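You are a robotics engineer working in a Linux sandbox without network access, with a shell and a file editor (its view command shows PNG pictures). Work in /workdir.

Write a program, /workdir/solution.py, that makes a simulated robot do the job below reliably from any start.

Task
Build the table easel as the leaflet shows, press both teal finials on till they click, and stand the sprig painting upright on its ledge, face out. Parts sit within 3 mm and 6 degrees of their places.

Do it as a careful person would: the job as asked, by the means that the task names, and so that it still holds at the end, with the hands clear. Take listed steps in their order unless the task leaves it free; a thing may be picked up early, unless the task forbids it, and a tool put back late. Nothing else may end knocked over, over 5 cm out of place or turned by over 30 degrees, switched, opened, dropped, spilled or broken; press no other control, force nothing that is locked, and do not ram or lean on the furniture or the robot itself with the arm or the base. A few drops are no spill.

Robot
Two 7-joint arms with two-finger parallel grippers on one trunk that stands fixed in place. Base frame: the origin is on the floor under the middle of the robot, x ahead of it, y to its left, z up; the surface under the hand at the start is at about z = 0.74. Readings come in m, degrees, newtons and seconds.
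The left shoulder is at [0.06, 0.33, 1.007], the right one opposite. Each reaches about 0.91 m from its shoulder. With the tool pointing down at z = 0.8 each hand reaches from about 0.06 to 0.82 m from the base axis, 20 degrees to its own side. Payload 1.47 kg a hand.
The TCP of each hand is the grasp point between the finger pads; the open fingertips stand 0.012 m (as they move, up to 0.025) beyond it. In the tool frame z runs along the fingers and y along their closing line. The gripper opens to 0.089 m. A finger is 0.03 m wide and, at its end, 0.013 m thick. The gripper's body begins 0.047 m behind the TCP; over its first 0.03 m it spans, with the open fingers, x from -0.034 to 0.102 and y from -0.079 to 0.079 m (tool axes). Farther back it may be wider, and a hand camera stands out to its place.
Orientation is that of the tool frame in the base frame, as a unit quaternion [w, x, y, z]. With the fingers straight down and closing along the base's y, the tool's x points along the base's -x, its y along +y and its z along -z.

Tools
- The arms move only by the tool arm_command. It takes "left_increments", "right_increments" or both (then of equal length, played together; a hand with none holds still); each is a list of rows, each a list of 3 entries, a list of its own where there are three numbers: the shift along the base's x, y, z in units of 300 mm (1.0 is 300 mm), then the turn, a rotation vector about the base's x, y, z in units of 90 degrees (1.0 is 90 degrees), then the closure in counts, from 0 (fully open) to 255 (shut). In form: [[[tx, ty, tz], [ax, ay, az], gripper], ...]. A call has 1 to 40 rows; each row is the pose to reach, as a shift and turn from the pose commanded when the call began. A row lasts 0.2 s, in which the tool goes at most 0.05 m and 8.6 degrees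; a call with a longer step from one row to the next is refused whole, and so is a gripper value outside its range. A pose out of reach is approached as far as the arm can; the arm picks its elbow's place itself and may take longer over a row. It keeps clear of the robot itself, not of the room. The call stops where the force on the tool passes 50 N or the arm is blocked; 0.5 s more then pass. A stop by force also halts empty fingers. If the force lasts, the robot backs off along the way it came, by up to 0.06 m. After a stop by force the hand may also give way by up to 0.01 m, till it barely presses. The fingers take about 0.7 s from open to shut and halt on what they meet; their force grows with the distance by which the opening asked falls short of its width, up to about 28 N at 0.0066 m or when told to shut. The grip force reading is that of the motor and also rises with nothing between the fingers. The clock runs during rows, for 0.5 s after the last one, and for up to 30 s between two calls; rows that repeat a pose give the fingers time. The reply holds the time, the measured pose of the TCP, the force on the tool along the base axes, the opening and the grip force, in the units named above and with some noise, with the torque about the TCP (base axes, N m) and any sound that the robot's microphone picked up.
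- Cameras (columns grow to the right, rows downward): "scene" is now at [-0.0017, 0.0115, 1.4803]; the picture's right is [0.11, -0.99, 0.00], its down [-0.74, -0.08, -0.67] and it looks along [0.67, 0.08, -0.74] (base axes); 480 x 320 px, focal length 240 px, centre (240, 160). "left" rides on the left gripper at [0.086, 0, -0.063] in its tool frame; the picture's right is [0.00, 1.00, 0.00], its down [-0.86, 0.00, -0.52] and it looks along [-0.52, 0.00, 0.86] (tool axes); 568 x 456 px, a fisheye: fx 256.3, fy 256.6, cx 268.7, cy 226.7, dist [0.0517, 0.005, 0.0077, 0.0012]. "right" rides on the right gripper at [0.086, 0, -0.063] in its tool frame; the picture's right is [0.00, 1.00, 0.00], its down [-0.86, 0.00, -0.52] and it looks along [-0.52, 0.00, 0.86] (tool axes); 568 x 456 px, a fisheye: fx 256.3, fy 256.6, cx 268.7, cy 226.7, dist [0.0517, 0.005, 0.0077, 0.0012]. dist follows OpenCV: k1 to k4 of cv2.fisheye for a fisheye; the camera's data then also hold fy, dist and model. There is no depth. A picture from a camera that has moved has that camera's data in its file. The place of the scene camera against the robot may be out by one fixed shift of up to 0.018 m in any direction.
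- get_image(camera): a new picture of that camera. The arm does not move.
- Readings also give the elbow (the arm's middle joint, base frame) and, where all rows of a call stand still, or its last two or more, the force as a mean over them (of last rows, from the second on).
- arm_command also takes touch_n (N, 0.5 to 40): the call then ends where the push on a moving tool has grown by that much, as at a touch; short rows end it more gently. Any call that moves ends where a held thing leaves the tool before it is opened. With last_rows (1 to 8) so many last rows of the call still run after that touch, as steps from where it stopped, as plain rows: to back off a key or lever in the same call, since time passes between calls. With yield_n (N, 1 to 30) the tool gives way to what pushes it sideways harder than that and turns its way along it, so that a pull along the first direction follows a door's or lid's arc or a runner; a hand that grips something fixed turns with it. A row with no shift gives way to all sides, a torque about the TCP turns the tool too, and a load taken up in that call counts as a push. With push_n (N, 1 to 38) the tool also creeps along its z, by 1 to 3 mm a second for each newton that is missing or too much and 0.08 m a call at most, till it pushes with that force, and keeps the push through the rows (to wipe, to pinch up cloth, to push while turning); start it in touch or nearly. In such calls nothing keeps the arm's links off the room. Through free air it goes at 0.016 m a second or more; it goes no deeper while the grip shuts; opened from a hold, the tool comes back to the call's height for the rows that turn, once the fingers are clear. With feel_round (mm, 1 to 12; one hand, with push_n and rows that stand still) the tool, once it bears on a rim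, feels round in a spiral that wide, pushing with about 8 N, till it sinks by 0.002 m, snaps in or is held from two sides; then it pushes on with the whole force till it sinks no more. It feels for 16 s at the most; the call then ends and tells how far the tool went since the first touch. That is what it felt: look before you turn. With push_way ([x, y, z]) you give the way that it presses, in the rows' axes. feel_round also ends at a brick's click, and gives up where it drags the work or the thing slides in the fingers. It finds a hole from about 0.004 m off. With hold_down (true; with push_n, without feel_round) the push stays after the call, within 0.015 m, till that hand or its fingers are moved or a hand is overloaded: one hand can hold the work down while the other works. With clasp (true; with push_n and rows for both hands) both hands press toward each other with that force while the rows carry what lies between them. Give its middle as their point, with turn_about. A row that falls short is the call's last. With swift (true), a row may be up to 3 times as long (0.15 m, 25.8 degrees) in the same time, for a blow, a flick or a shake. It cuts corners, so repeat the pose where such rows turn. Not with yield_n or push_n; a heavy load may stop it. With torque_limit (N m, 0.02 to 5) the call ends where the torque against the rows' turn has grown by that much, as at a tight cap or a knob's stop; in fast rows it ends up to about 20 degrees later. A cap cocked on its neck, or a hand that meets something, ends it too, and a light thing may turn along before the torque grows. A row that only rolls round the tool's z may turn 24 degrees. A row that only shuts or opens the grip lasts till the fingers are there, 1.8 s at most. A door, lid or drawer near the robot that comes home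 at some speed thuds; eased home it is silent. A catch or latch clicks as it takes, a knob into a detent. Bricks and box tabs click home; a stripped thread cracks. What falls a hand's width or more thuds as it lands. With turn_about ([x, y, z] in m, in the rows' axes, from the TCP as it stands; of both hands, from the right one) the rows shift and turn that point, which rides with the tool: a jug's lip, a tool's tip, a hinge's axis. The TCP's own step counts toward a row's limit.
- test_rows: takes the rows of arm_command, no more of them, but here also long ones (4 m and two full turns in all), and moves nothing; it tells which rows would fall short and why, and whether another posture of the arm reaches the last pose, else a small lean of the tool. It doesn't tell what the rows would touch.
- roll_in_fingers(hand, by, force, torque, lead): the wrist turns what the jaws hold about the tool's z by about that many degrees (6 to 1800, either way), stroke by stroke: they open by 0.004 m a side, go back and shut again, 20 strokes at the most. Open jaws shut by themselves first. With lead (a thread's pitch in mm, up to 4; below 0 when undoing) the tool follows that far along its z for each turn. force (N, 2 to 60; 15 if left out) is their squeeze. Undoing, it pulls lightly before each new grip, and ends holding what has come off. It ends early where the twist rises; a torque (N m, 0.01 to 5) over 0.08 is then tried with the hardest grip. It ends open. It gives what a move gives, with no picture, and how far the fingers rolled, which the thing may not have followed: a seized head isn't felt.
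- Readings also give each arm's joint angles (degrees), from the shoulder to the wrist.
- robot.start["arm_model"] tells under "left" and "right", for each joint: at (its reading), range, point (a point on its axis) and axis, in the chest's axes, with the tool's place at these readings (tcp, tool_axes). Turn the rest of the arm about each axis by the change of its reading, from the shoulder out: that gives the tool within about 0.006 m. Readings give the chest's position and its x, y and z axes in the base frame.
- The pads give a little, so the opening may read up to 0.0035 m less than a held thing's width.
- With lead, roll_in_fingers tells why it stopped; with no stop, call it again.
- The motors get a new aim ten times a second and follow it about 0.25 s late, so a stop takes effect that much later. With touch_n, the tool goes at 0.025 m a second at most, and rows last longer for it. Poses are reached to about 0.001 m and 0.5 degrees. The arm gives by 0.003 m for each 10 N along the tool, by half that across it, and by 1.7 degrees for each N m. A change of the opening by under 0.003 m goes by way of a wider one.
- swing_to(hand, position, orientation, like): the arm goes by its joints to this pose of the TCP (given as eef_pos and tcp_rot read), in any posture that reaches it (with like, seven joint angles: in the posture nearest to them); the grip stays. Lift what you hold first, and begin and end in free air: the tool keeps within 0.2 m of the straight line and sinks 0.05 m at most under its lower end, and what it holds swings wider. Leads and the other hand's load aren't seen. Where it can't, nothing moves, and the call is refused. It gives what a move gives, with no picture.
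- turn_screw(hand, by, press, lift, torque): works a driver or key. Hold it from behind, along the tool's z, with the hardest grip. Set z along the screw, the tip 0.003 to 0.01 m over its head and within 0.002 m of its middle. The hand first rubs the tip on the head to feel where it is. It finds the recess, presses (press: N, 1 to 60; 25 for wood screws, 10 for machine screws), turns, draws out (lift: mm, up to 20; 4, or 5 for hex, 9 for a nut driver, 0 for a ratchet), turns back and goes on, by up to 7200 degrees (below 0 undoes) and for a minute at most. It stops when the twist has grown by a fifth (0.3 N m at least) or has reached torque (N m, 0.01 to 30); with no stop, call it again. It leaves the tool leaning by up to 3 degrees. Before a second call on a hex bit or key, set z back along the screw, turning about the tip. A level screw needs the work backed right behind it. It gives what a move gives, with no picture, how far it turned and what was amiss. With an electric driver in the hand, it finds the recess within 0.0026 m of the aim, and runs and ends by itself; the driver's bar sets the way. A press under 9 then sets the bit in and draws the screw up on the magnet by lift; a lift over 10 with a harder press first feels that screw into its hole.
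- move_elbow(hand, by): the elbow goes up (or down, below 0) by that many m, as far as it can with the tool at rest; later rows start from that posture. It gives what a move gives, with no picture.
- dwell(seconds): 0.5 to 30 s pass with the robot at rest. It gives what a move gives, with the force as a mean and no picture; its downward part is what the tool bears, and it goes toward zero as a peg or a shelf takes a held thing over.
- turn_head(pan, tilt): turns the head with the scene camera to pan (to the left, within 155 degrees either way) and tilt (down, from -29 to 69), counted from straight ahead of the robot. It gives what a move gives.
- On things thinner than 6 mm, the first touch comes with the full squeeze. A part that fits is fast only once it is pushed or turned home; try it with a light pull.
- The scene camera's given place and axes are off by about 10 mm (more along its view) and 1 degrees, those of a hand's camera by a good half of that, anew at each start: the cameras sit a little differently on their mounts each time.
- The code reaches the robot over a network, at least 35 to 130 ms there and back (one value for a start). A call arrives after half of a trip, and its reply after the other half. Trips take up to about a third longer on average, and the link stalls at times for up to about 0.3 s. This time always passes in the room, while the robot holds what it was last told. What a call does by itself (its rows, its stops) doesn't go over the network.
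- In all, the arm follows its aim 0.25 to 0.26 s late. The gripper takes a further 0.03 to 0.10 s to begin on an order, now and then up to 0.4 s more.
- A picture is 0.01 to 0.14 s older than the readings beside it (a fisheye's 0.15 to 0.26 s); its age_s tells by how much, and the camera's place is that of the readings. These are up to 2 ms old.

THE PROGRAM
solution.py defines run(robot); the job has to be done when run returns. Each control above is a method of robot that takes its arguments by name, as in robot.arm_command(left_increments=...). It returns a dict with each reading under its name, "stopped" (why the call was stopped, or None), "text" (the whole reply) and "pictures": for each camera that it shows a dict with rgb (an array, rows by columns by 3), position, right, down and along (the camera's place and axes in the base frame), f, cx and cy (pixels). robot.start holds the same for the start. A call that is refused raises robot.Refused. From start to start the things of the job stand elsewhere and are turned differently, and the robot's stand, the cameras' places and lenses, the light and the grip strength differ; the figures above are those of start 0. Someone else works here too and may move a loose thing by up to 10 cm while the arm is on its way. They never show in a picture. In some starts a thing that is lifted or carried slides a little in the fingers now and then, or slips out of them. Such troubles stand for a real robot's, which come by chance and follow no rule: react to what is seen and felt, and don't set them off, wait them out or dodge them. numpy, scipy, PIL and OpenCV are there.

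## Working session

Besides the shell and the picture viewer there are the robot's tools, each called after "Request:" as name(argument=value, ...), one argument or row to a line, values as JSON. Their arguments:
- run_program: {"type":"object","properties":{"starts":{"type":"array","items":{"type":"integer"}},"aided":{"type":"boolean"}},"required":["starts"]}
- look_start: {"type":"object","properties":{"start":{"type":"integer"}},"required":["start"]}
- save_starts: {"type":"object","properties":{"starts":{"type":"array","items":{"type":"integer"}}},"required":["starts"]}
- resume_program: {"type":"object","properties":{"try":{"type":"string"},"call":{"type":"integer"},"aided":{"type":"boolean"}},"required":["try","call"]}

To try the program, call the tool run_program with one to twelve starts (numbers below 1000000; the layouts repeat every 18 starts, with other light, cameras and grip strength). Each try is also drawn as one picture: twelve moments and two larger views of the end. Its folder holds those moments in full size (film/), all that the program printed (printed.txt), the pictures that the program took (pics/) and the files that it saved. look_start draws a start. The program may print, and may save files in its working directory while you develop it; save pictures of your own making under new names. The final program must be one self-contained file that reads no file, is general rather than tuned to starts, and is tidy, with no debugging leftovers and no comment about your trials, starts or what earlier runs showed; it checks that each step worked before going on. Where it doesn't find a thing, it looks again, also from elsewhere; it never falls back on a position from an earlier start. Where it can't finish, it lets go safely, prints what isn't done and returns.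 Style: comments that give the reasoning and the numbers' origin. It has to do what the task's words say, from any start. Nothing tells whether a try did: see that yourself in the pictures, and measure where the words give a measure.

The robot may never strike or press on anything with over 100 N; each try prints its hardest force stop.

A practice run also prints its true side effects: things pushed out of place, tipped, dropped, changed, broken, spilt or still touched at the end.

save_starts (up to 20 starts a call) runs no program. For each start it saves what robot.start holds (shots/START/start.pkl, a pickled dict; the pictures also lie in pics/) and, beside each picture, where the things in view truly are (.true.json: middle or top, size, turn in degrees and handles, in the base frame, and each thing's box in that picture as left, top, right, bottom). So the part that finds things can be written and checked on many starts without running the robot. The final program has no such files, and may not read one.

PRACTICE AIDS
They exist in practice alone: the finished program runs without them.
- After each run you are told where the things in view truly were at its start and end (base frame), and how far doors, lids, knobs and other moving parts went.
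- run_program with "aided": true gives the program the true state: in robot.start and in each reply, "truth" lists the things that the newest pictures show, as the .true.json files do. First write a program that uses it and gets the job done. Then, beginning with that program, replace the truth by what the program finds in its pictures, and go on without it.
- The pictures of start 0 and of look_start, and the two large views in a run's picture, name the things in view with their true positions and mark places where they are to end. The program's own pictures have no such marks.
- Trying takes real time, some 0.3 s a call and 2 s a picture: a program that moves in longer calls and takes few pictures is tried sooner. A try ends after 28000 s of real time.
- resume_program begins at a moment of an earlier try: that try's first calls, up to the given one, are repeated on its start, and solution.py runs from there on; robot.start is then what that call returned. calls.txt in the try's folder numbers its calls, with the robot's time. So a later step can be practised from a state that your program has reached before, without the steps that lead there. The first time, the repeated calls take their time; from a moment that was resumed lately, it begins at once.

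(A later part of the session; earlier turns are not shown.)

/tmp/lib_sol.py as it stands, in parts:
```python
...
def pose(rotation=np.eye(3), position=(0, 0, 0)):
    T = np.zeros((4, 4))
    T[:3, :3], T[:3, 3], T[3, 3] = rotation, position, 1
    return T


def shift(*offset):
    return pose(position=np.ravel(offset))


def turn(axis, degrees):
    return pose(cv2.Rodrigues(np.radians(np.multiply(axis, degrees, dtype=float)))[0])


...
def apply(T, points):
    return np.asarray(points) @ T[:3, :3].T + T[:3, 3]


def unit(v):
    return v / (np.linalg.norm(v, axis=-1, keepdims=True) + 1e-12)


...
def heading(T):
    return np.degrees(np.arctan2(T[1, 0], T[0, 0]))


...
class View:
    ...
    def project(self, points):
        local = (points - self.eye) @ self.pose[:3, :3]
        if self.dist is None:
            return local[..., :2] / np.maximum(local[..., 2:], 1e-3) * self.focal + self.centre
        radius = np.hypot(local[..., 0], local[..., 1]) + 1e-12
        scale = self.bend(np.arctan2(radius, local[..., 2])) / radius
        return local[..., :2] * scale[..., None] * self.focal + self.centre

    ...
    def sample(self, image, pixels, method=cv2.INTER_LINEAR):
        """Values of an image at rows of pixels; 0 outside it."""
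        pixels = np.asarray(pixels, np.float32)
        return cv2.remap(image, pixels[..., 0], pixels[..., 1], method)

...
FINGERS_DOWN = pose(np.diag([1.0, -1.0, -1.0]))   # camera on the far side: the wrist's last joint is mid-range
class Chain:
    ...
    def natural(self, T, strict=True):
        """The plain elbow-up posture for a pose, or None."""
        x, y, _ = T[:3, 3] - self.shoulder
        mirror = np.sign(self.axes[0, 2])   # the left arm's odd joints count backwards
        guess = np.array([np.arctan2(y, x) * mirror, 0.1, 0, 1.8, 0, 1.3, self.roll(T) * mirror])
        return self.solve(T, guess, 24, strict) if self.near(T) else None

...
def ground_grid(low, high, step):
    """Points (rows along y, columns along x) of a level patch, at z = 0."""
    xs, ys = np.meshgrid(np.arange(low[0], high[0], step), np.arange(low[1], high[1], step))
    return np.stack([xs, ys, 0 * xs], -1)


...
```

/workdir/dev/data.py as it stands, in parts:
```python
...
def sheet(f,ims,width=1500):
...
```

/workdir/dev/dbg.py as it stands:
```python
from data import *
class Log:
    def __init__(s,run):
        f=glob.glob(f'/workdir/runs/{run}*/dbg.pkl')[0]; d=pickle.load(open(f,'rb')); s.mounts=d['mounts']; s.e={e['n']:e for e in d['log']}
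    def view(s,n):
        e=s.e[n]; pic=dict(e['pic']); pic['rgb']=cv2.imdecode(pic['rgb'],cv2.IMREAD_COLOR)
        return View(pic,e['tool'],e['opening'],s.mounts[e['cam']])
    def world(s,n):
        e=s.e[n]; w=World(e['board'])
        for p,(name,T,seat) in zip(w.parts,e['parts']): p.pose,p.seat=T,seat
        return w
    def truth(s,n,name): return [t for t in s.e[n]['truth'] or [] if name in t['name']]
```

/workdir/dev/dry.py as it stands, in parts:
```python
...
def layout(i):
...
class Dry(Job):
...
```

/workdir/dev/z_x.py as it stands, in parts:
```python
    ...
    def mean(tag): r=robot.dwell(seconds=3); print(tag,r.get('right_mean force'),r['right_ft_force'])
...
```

Request:
run_program(
  starts=[33,37],
  aided=true,
)

```text
start 33: the program ran to its end; ended at 94 s after 51 calls; force stops 0; side effects: none; picture: runs/034_start33/film.png
truly, at the start (base frame, m): easel side middle [0.482, 0.34, 0.841], turned -90.0 degrees; easel side middle [0.482, -0.04, 0.841], turned -90.0 degrees; easel ledge middle [0.643, 0.441, 0.756], turned 118.0 degrees; easel top rail middle [0.598, 0.042, 0.752], turned 89.0 degrees; sprig painting middle [0.617, -0.13, 0.801], turned -90.0 degrees; teal finial middle [0.602, 0.32, 0.757], turned 96.0 degrees; teal finial middle [0.417, 0.026, 0.757], turned 68.0 degrees; easel base middle [0.482, 0.15, 0.755], turned -90.0 degrees; blue project board middle [0.542, 0.15, 0.754], turned -90.0 degrees; table easel leaflet middle [0.812, 0.15, 0.873], turned -90.0 degrees
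truly, at the end (base frame, m): easel side middle [0.482, 0.34, 0.841], turned -90.0 degrees; easel side middle [0.482, -0.04, 0.841], turned -90.0 degrees; easel ledge middle [0.643, 0.441, 0.756], turned 118.0 degrees; easel top rail middle [0.598, 0.042, 0.752], turned 89.0 degrees; sprig painting middle [0.533, -0.168, 0.752], turned -65.0 degrees; teal finial middle [0.602, 0.32, 0.757], turned 96.0 degrees; teal finial middle [0.417, 0.026, 0.757], turned 68.0 degrees; blue project board middle [0.542, 0.15, 0.754], turned -90.0 degrees; easel base middle [0.482, 0.15, 0.755], turned -90.0 degrees; table easel leaflet middle [0.812, 0.15, 0.873], turned -90.0 degrees
lying [(array([ 521., -173.,  752.]), -65.0, 180)] tool [ 538.3 -168.5  952.3] aim [ 537.1 -166.3  950. ] F [ 0.5 -0.1 -0.1] w 70.3
off 0.005584392165060619
beside [(array([ 521., -173.,  752.]), -65.0, 180)] tool [ 454.4 -204.5  774.9] aim [ 453.3 -203.5  774.4] F [-0.6 -0.2 -0.2] w 50.5
gap 0.026000000000000002
near [(array([ 540., -164.,  752.]), -65.0, 180)] tool [ 481.  -191.5  774.3] aim [ 482.3 -190.   774.4] F [-4.6 -1.2  3. ] w 50.5
[-1.91, -0.79, -0.16]
pressed [(array([ 540., -164.,  752.]), -65.0, 180)] tool [ 481.  -191.7  774.7] aim [ 482.3 -190.   774.4] F [-2.7 -1.2 -0.8] w 50.0
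None [-0.07, -0.15, -0.18]
at 12 [(array([ 539., -165.,  752.]), -65.0, 180)] tool [ 483.3 -190.8  795.8] aim [ 483.2 -189.5  795.5] F [0.8 0.3 0.5] w 50.2
None [0.22, 0.02, -0.07]
at 30 [(array([ 539., -165.,  752.]), -65.0, 180)] tool [ 500.  -182.6  821.7] aim [ 492.  -185.5  824.6] F [-0.1 -0.2  0.1] w 50.2
None [0.06, -0.07, -0.26]
at 60 [(array([ 539., -165.,  752.]), -65.0, 180)] tool [ 536.6 -165.4  851.5] aim [ 523.8 -170.6  859.8] F [0.3 0.  0.4] w 50.2
None [-0.08, -0.22, 0.02]
at 80 [(array([ 539., -165.,  752.]), -65.0, 180)] tool [ 570.4 -149.7  850. ] aim [ 553.4 -156.8  869.9] F [-0.6  0.2 -1.3] w 50.2
None [0.0, -0.24, 0.03]
at 90 [(array([ 539., -165.,  752.]), -65.0, 180)] tool [ 587.6 -141.6  837.8] aim [ 569.3 -149.4  870.4] F [-0.5  0.1  0.1] w 50.2
None [0.28, 0.47, 0.2]
at 96 [(array([ 539., -165.,  752.]), -65.0, 180)] tool [ 597.  -137.6  822.5] aim [ 579.  -144.9  869.2] F [-0.1 -0.4 -0.7] w 50.2
off [(array([ 539., -165.,  752.]), -65.0, 180)] tool [ 596.  -137.4  852.5] aim [ 597.  -137.6  852.5] F [-0.1  0.   0.4] w 50.2
lying [(array([ 539., -165.,  752.]), -65.0, 180)] tool [ 598.8 -138.7  950. ] aim [ 597.5 -137.9  950. ] F [0.5 0.3 0.7] w 50.2
beside [(array([ 539., -165.,  752.]), -65.0, 180)] tool [ 471.7 -196.8  774.4] aim [ 472.4 -196.3  774.4] F [-0.1  0.   0.4] w 50.2
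gap 0.006
near [(array([ 541., -164.,  752.]), -65.0, 180)] tool [ 480.7 -191.4  773.3] aim [ 483.3 -191.3  774.4] F [-4.2 -1.1  0.5] w 50.2
None
[0.17, 0.08, -0.25]
up [(array([ 533., -168.,  752.]), -65.0, 180)] tool [ 581.6 -144.8  867.3] aim [ 580.  -146.2  869.2] F [-0.3 -0.2 -0.1] w 50.2
off [(array([ 533., -168.,  752.]), -65.0, 180)] tool [ 582.5 -144.1  897.8] aim [ 581.6 -144.8  897.3] F [ 0.1 -0.5 -0.1] w 50.2

start 37: the program ran to its end; ended at 90 s after 48 calls; force stops 0; side effects: none; picture: runs/034_start37/film.png
truly, at the start (base frame, m): easel side middle [0.531, 0.29, 0.841], turned -90.0 degrees; easel side middle [0.532, -0.09, 0.841], turned -90.0 degrees; easel ledge middle [0.68, 0.302, 0.756], turned 34.0 degrees; easel top rail middle [0.7, 0.168, 0.752], turned -94.0 degrees; sprig painting middle [0.667, -0.18, 0.801], turned -90.0 degrees; teal finial middle [0.471, 0.228, 0.757], turned 158.0 degrees; teal finial middle [0.724, -0.005, 0.757], turned -130.0 degrees; red t-shirt middle [0.562, -0.65, 0.742]; easel base middle [0.532, 0.1, 0.755], turned -90.0 degrees; blue project board middle [0.592, 0.1, 0.754], turned -90.0 degrees
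truly, at the end (base frame, m): easel side middle [0.531, 0.29, 0.841], turned -90.0 degrees; easel side middle [0.532, -0.09, 0.841], turned -90.0 degrees; easel ledge middle [0.68, 0.302, 0.756], turned 34.0 degrees; easel top rail middle [0.7, 0.168, 0.752], turned -94.0 degrees; sprig painting middle [0.588, -0.201, 0.752], turned -89.0 degrees; teal finial middle [0.471, 0.228, 0.757], turned 158.0 degrees; teal finial middle [0.724, -0.005, 0.757], turned -130.0 degrees; blue project board middle [0.592, 0.1, 0.754], turned -90.0 degrees; easel base middle [0.532, 0.1, 0.755], turned -90.0 degrees; table easel leaflet middle [0.862, 0.1, 0.873], turned -90.0 degrees
lying [(array([ 533., -201.,  752.]), -90.0, 180)] tool [ 555.8 -199.8  949.8] aim [ 555.5 -200.   950. ] F [-0.3 -0.3  0.4] w 70.6
off 0.02099999999999999
beside [(array([ 533., -201.,  752.]), -90.0, 180)] tool [ 458.6 -201.2  774.1] aim [ 459.  -201.   774.5] F [-0.5  0.2  0.2] w 50.5
gap 0.0665
near [(array([ 596., -201.,  752.]), -90.0, 180)] tool [ 530.7 -200.8  774.6] aim [ 531.3 -200.9  774.5] F [-3.1 -0.8 -0.2] w 50.5
[-2.22, -0.08, 0.68]
pressed [(array([ 596., -201.,  752.]), -90.0, 180)] tool [ 530.7 -200.7  774.3] aim [ 531.3 -200.9  774.5] F [-2.9 -0.5 -0.5] w 50.5
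None [-1.67, -0.36, 0.02]
at 12 [(array([ 596., -201.,  763.]), -90.0, 168)] tool [ 531.6 -200.9  795.8] aim [ 532.2 -200.9  795.6] F [-2.8 -0.9 -0.1] w 50.5
None [0.35, 0.08, 0.06]
at 30 [(array([ 593., -201.,  752.]), -89.0, 180)] tool [ 544.5 -200.7  824. ] aim [ 541.9 -200.9  824.7] F [-0.1 -0.1 -0.1] w 50.5
None [0.22, 0.1, -0.07]
at 60 [(array([ 593., -201.,  752.]), -89.0, 180)] tool [ 585.4 -200.5  852.6] aim [ 577.1 -200.9  859.9] F [ 0.5  0.9 -1. ] w 50.5
None [-0.02, -0.22, -0.02]
at 80 [(array([ 593., -201.,  752.]), -89.0, 180)] tool [ 622.8 -200.4  851.4] aim [ 609.6 -200.9  870. ] F [ 0.4  0.5 -0.6] w 50.5
None [0.1, -0.02, -0.32]
at 90 [(array([ 593., -201.,  752.]), -89.0, 180)] tool [ 641.7 -201.   838. ] aim [ 627.3 -200.9  870.5] F [ 0.1 -0.4  0.2] w 50.5
None [0.06, -0.1, -0.25]
at 96 [(array([ 593., -201.,  752.]), -89.0, 180)] tool [ 651.6 -200.3  821.5] aim [ 638.  -200.9  869.3] F [ 0.1 -0.5  0.2] w 50.5
off [(array([ 593., -201.,  752.]), -89.0, 180)] tool [ 650.7 -200.4  850. ] aim [ 651.6 -200.3  851.5] F [-0.9  0.4 -0.3] w 50.5
lying [(array([ 593., -201.,  752.]), -89.0, 180)] tool [ 651.4 -200.6  950.2] aim [ 651.5 -200.4  950.1] F [-0.1  0.2  1. ] w 50.5
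beside [(array([ 593., -201.,  752.]), -89.0, 180)] tool [ 518.7 -202.2  774. ] aim [ 518.9 -202.6  775.7] F [0.3 0.3 0.3] w 50.5
gap 0.006
near [(array([ 596., -201.,  752.]), -89.0, 180)] tool [ 530.4 -202.8  775. ] aim [ 530.9 -202.4  775.7] F [-3.6  0.7  0.7] w 50.5
None
[0.38, -0.02, 0.37]
up [(array([ 588., -201.,  752.]), -89.0, 180)] tool [ 642.1 -200.7  867.3] aim [ 637.6 -200.6  870.5] F [ 0.6  0.  -0.2] w 50.5
off [(array([ 588., -201.,  752.]), -89.0, 180)] tool [ 642.1 -200.3  897. ] aim [ 642.1 -200.7  897.3] F [0.4 0.6 0.5] w 50.5
```

```bash
cd /workdir/dev
cat > /tmp/te.py <<'EOF'
import sys; sys.path.insert(0,'/workdir/dev')
from dbg import *
ims=[]
for s in (30,31,32,33,34,35,36,37):
    L=Log(f'031_start{s}'); b=L.e[16]['board']; vs=[L.view(n) for n in range(1,15)]
    g=ground_grid((-0.26,-0.62),(-0.13,0.62),0.001); G=apply(b,g-[0,0,0.006])
    tot=0; W=1e-3
    for v in vs:
        px=v.project(G); seen=v.sample(v.open_view,px,cv2.INTER_NEAREST); w=(seen*np.maximum(unit(v.eye-G)[...,2],0)**8)[...,None]
        tot=tot+v.sample(v.smooth,px)*w; W=W+w
    im=(tot/W).astype(np.uint8); prof=im[300:950].mean((0,2)); d=np.diff(prof); k=25+np.abs(d[25:85]).argmax(); print(s,b[:3,3],heading(b),'edge',-260+k+0.5,d[k-3:k+4])
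    ims.append(np.ascontiguousarray(im.transpose(1,0,2)[::-1,::-1]))
sheet('/tmp/te.png',ims,1300)
EOF
python3 /tmp/te.py
```

```text
30 [0.54 0.05 0.75] 0.03758920815363858 edge -210.5 [ 0.34  3.63 10.62 17.55 16.81  9.55  3.32]
31 [0.54 0.1  0.75] -0.06756653895075407 edge -209.5 [ 4.13  9.43 14.78 15.03  9.94  4.24  1.2 ]
32 [0.64 0.   0.75] 0.02771846893605012 edge -209.5 [ 3.18  8.58 14.04 14.27  8.86  3.36  0.59]
33 [0.54 0.15 0.74] 0.014980783226006544 edge -210.5 [ 0.29  3.54 10.78 18.73 18.6  10.65  3.46]
34 [0.59 0.   0.75] 0.04741597104536422 edge -209.5 [ 3.42  9.51 16.6  17.59 11.09  4.31  0.84]
35 [0.59 0.15 0.75] 0.07236069823708825 edge -210.5 [ 1.06  4.69 11.3  17.21 16.91 10.96  4.65]
36 [0.64 0.1  0.75] 0.011647289334724979 edge -209.5 [ 3.07  8.32 15.33 16.12 10.05  3.78  0.79]
37 [0.59 0.1  0.75] -0.01070759104380564 edge -209.5 [ 3.98  9.63 15.45 15.88 10.48  4.49  1.18]
```

View /tmp/te.png

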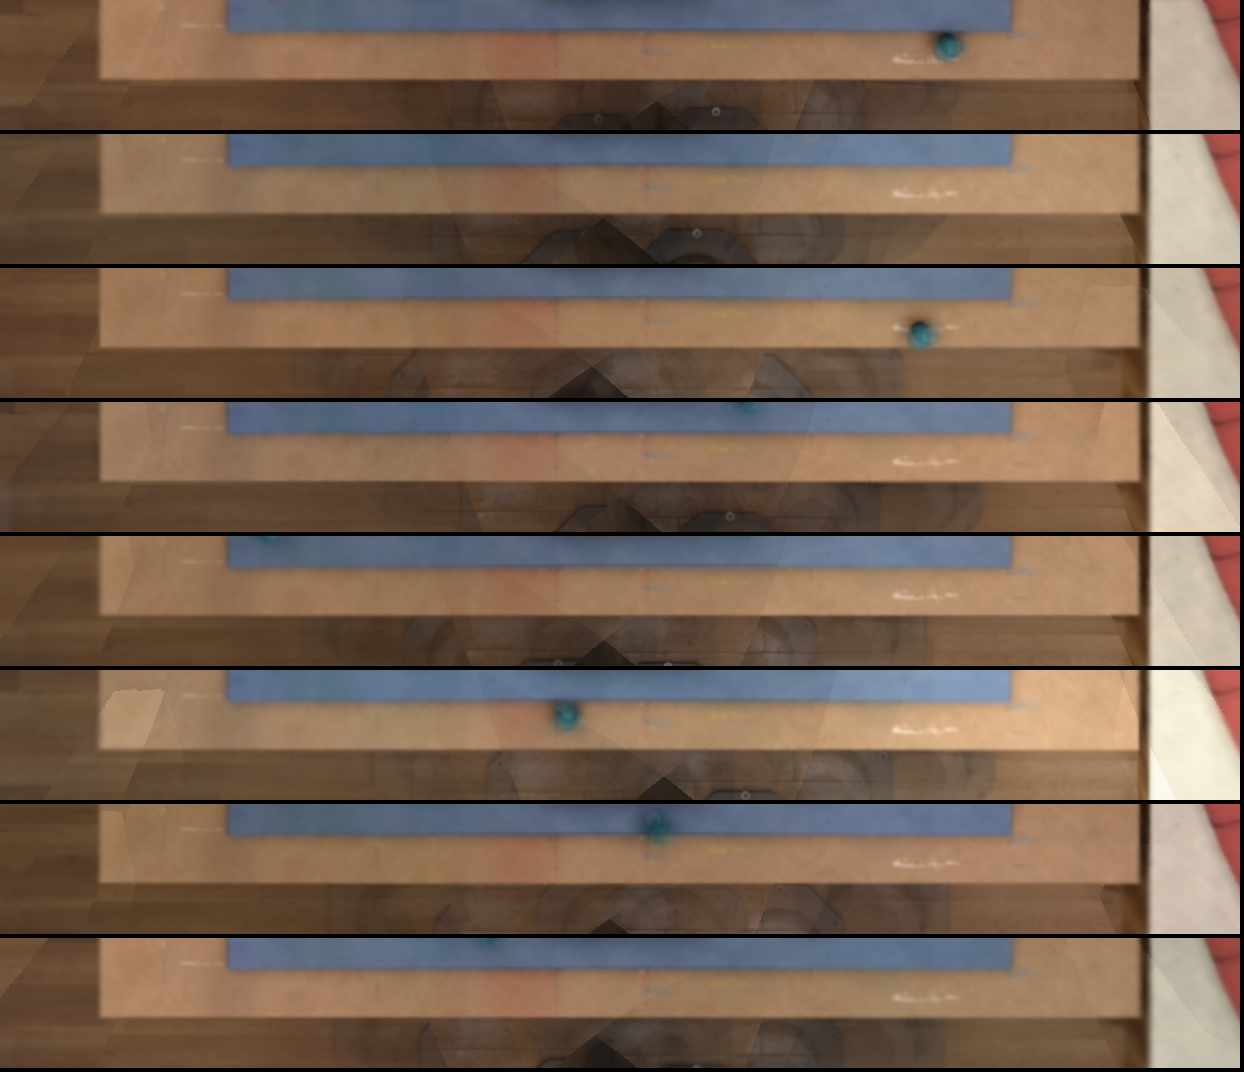

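```bash
cd /workdir/dev; cat > /tmp/ik.py <<'EOF'
import sys; sys.path.insert(0,'/workdir/dev')
from dry import *
j=Dry(layout(0)); print(np.degrees(j.arms[1].chain.low),np.degrees(j.arms[1].chain.high))
print(sorted({(round(layout(i).base.pose[0,3],2),round(layout(i).base.pose[1,3],2)) for i in range(18)}))
for x in (0.262,0.312,0.362,0.412):
  for y in (-0.33,-0.28,-0.23,-0.18,-0.13,0,0.1):
    out=[]
    for a in j.arms[::-1]:
      s=''
      for th in (40,50):
        for lam in (-40,-20,0,20,40):
            ok=0
            for half in (0,180):
                T=shift(x,y,0.75)@turn(Y,-(90-th))@turn(X,lam)@FINGERS_DOWN@turn(Z,90+half)
                q=a.chain.natural(T); 
                if q is not None: ok+=1
            s+='.12'[ok]
        s+=' '
      out.append(s)
    print(x,y,out)
EOF
python3 /tmp/ik.py
```

```text
[-175. -116. -175.   -3. -175.  -95. -175.] [175. 118. 175. 181. 175. 178. 175.]
[(np.float64(0.43), np.float64(-0.05)), (np.float64(0.43), np.float64(0.1)), (np.float64(0.48), np.float64(0.0)), (np.float64(0.48), np.float64(0.05)), (np.float64(0.48), np.float64(0.1)), (np.float64(0.48), np.float64(0.15)), (np.float64(0.53), np.float64(-0.05)), (np.float64(0.53), np.float64(0.0)), (np.float64(0.53), np.float64(0.05)), (np.float64(0.53), np.float64(0.1)), (np.float64(0.53), np.float64(0.15)), (np.float64(0.58), np.float64(0.0)), (np.float64(0.58), np.float64(0.1))]
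0.262 -0.33 ['..... 1...1 ', '211.. 211.. ']
0.262 -0.28 ['1.... 1.... ', '2111. 2211. ']
0.262 -0.23 ['11... 11... ', '1111. 2111. ']
0.262 -0.18 ['11... 11... ', '11111 21111 ']
0.262 -0.13 ['111.. 111.. ', '11111 11111 ']
0.262 0 ['1111. 1111. ', '.1111 .1111 ']
0.262 0.1 ['11111 11112 ', '..111 ..111 ']
0.312 -0.33 ['1...1 1...1 ', '211.. 211.. ']
0.312 -0.28 ['1.... 1...1 ', '2111. 2211. ']
0.312 -0.23 ['11... 11... ', '2111. 2211. ']
0.312 -0.18 ['11... 11... ', '21111 21111 ']
0.312 -0.13 ['111.. 1112. ', '11111 21111 ']
0.312 0 ['1111. 11112 ', '.1111 21111 ']
0.312 0.1 ['11112 11112 ', '.1111 .2111 ']
0.362 -0.33 ['1...1 1...1 ', '211.. 221.. ']
0.362 -0.28 ['11..1 11..1 ', '2211. 2211. ']
0.362 -0.23 ['11..1 11.21 ', '2111. 2211. ']
0.362 -0.18 ['111.2 11122 ', '21111 22111 ']
0.362 -0.13 ['111.2 11122 ', '21111 21111 ']
0.362 0 ['11112 11112 ', '21111 21111 ']
0.362 0.1 ['11112 11112 ', '..111 22111 ']
0.412 -0.33 ['12221 12221 ', '221.. 221.. ']
0.412 -0.28 ['11.21 11221 ', '221.. 221.. ']
0.412 -0.23 ['112.1 11221 ', '2211. 2211. ']
0.412 -0.18 ['11222 11121 ', '2111. 2211. ']
0.412 -0.13 ['11122 11121 ', '21111 22111 ']
0.412 0 ['11112 11112 ', '21111 21111 ']
0.412 0.1 ['11112 11122 ', '22111 22111 ']
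```

```bash
cd /workdir; ls; ls dev runs | head -150; wc -l src/*.py; cat dev/build.sh
```

```text
dev
pics
runs
shots
solution.py
src
start0
dev:
ba.py
build.sh
calib.py
cam.py
data.py
dbg.py
dry.py
ed.py
grid.py
kin.py
lib0.py
lib1.py
mont.py
mounts.pkl
norm.py
summ.py
t1.py
t10.py
t11.py
t12.py
t13.py
t14.py
t15.py
t16.py
t17.py
t2.py
t3.py
t4.py
t5.py
t6.py
t7.py
t8.py
t9.py
t_cal.py
z_collect.py
z_debug.py
z_h.py
z_inj.py
z_nat.py
z_t1.py
z_t2.py
z_t3.py
z_x.py

runs:
002_start8
003_start8
004_start8
005_start8
006_start8
007_start8
008_start8
009_start8
010_start8
011_start8
012_start10
013_start10
014_start10
015_start0
015_start1
015_start12
015_start7
016_start0
016_start11
016_start13
016_start14
016_start15
016_start17
016_start2
016_start3
016_start4
016_start5
016_start6
016_start9
017_start9
018_start0
019_start0
020_start0
021_start0
022_start0
023_start1
023_start2
023_start3
023_start4
024_start18
024_start19
024_start20
024_start21
024_start22
024_start23
024_start24
024_start25
024_start26
024_start27
024_start28
024_start29
025_start23
026_start21
027_start21
028_start1
029_start1
030_start1
031_start30
031_start31
031_start32
031_start33
031_start34
031_start35
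031_start36
031_start37
032_start33
032_start37
033_start33
033_start37
034_start33
034_start37
   334 src/a_geom.py
   125 src/b_view.py
   197 src/c_arm.py
   325 src/d_see.py
   323 src/e_world.py
   225 src/f_plan.py
   522 src/g_job.py
  2051 total
#!/bin/bash
cd /workdir; cat src/*.py "$@" > solution.py
```

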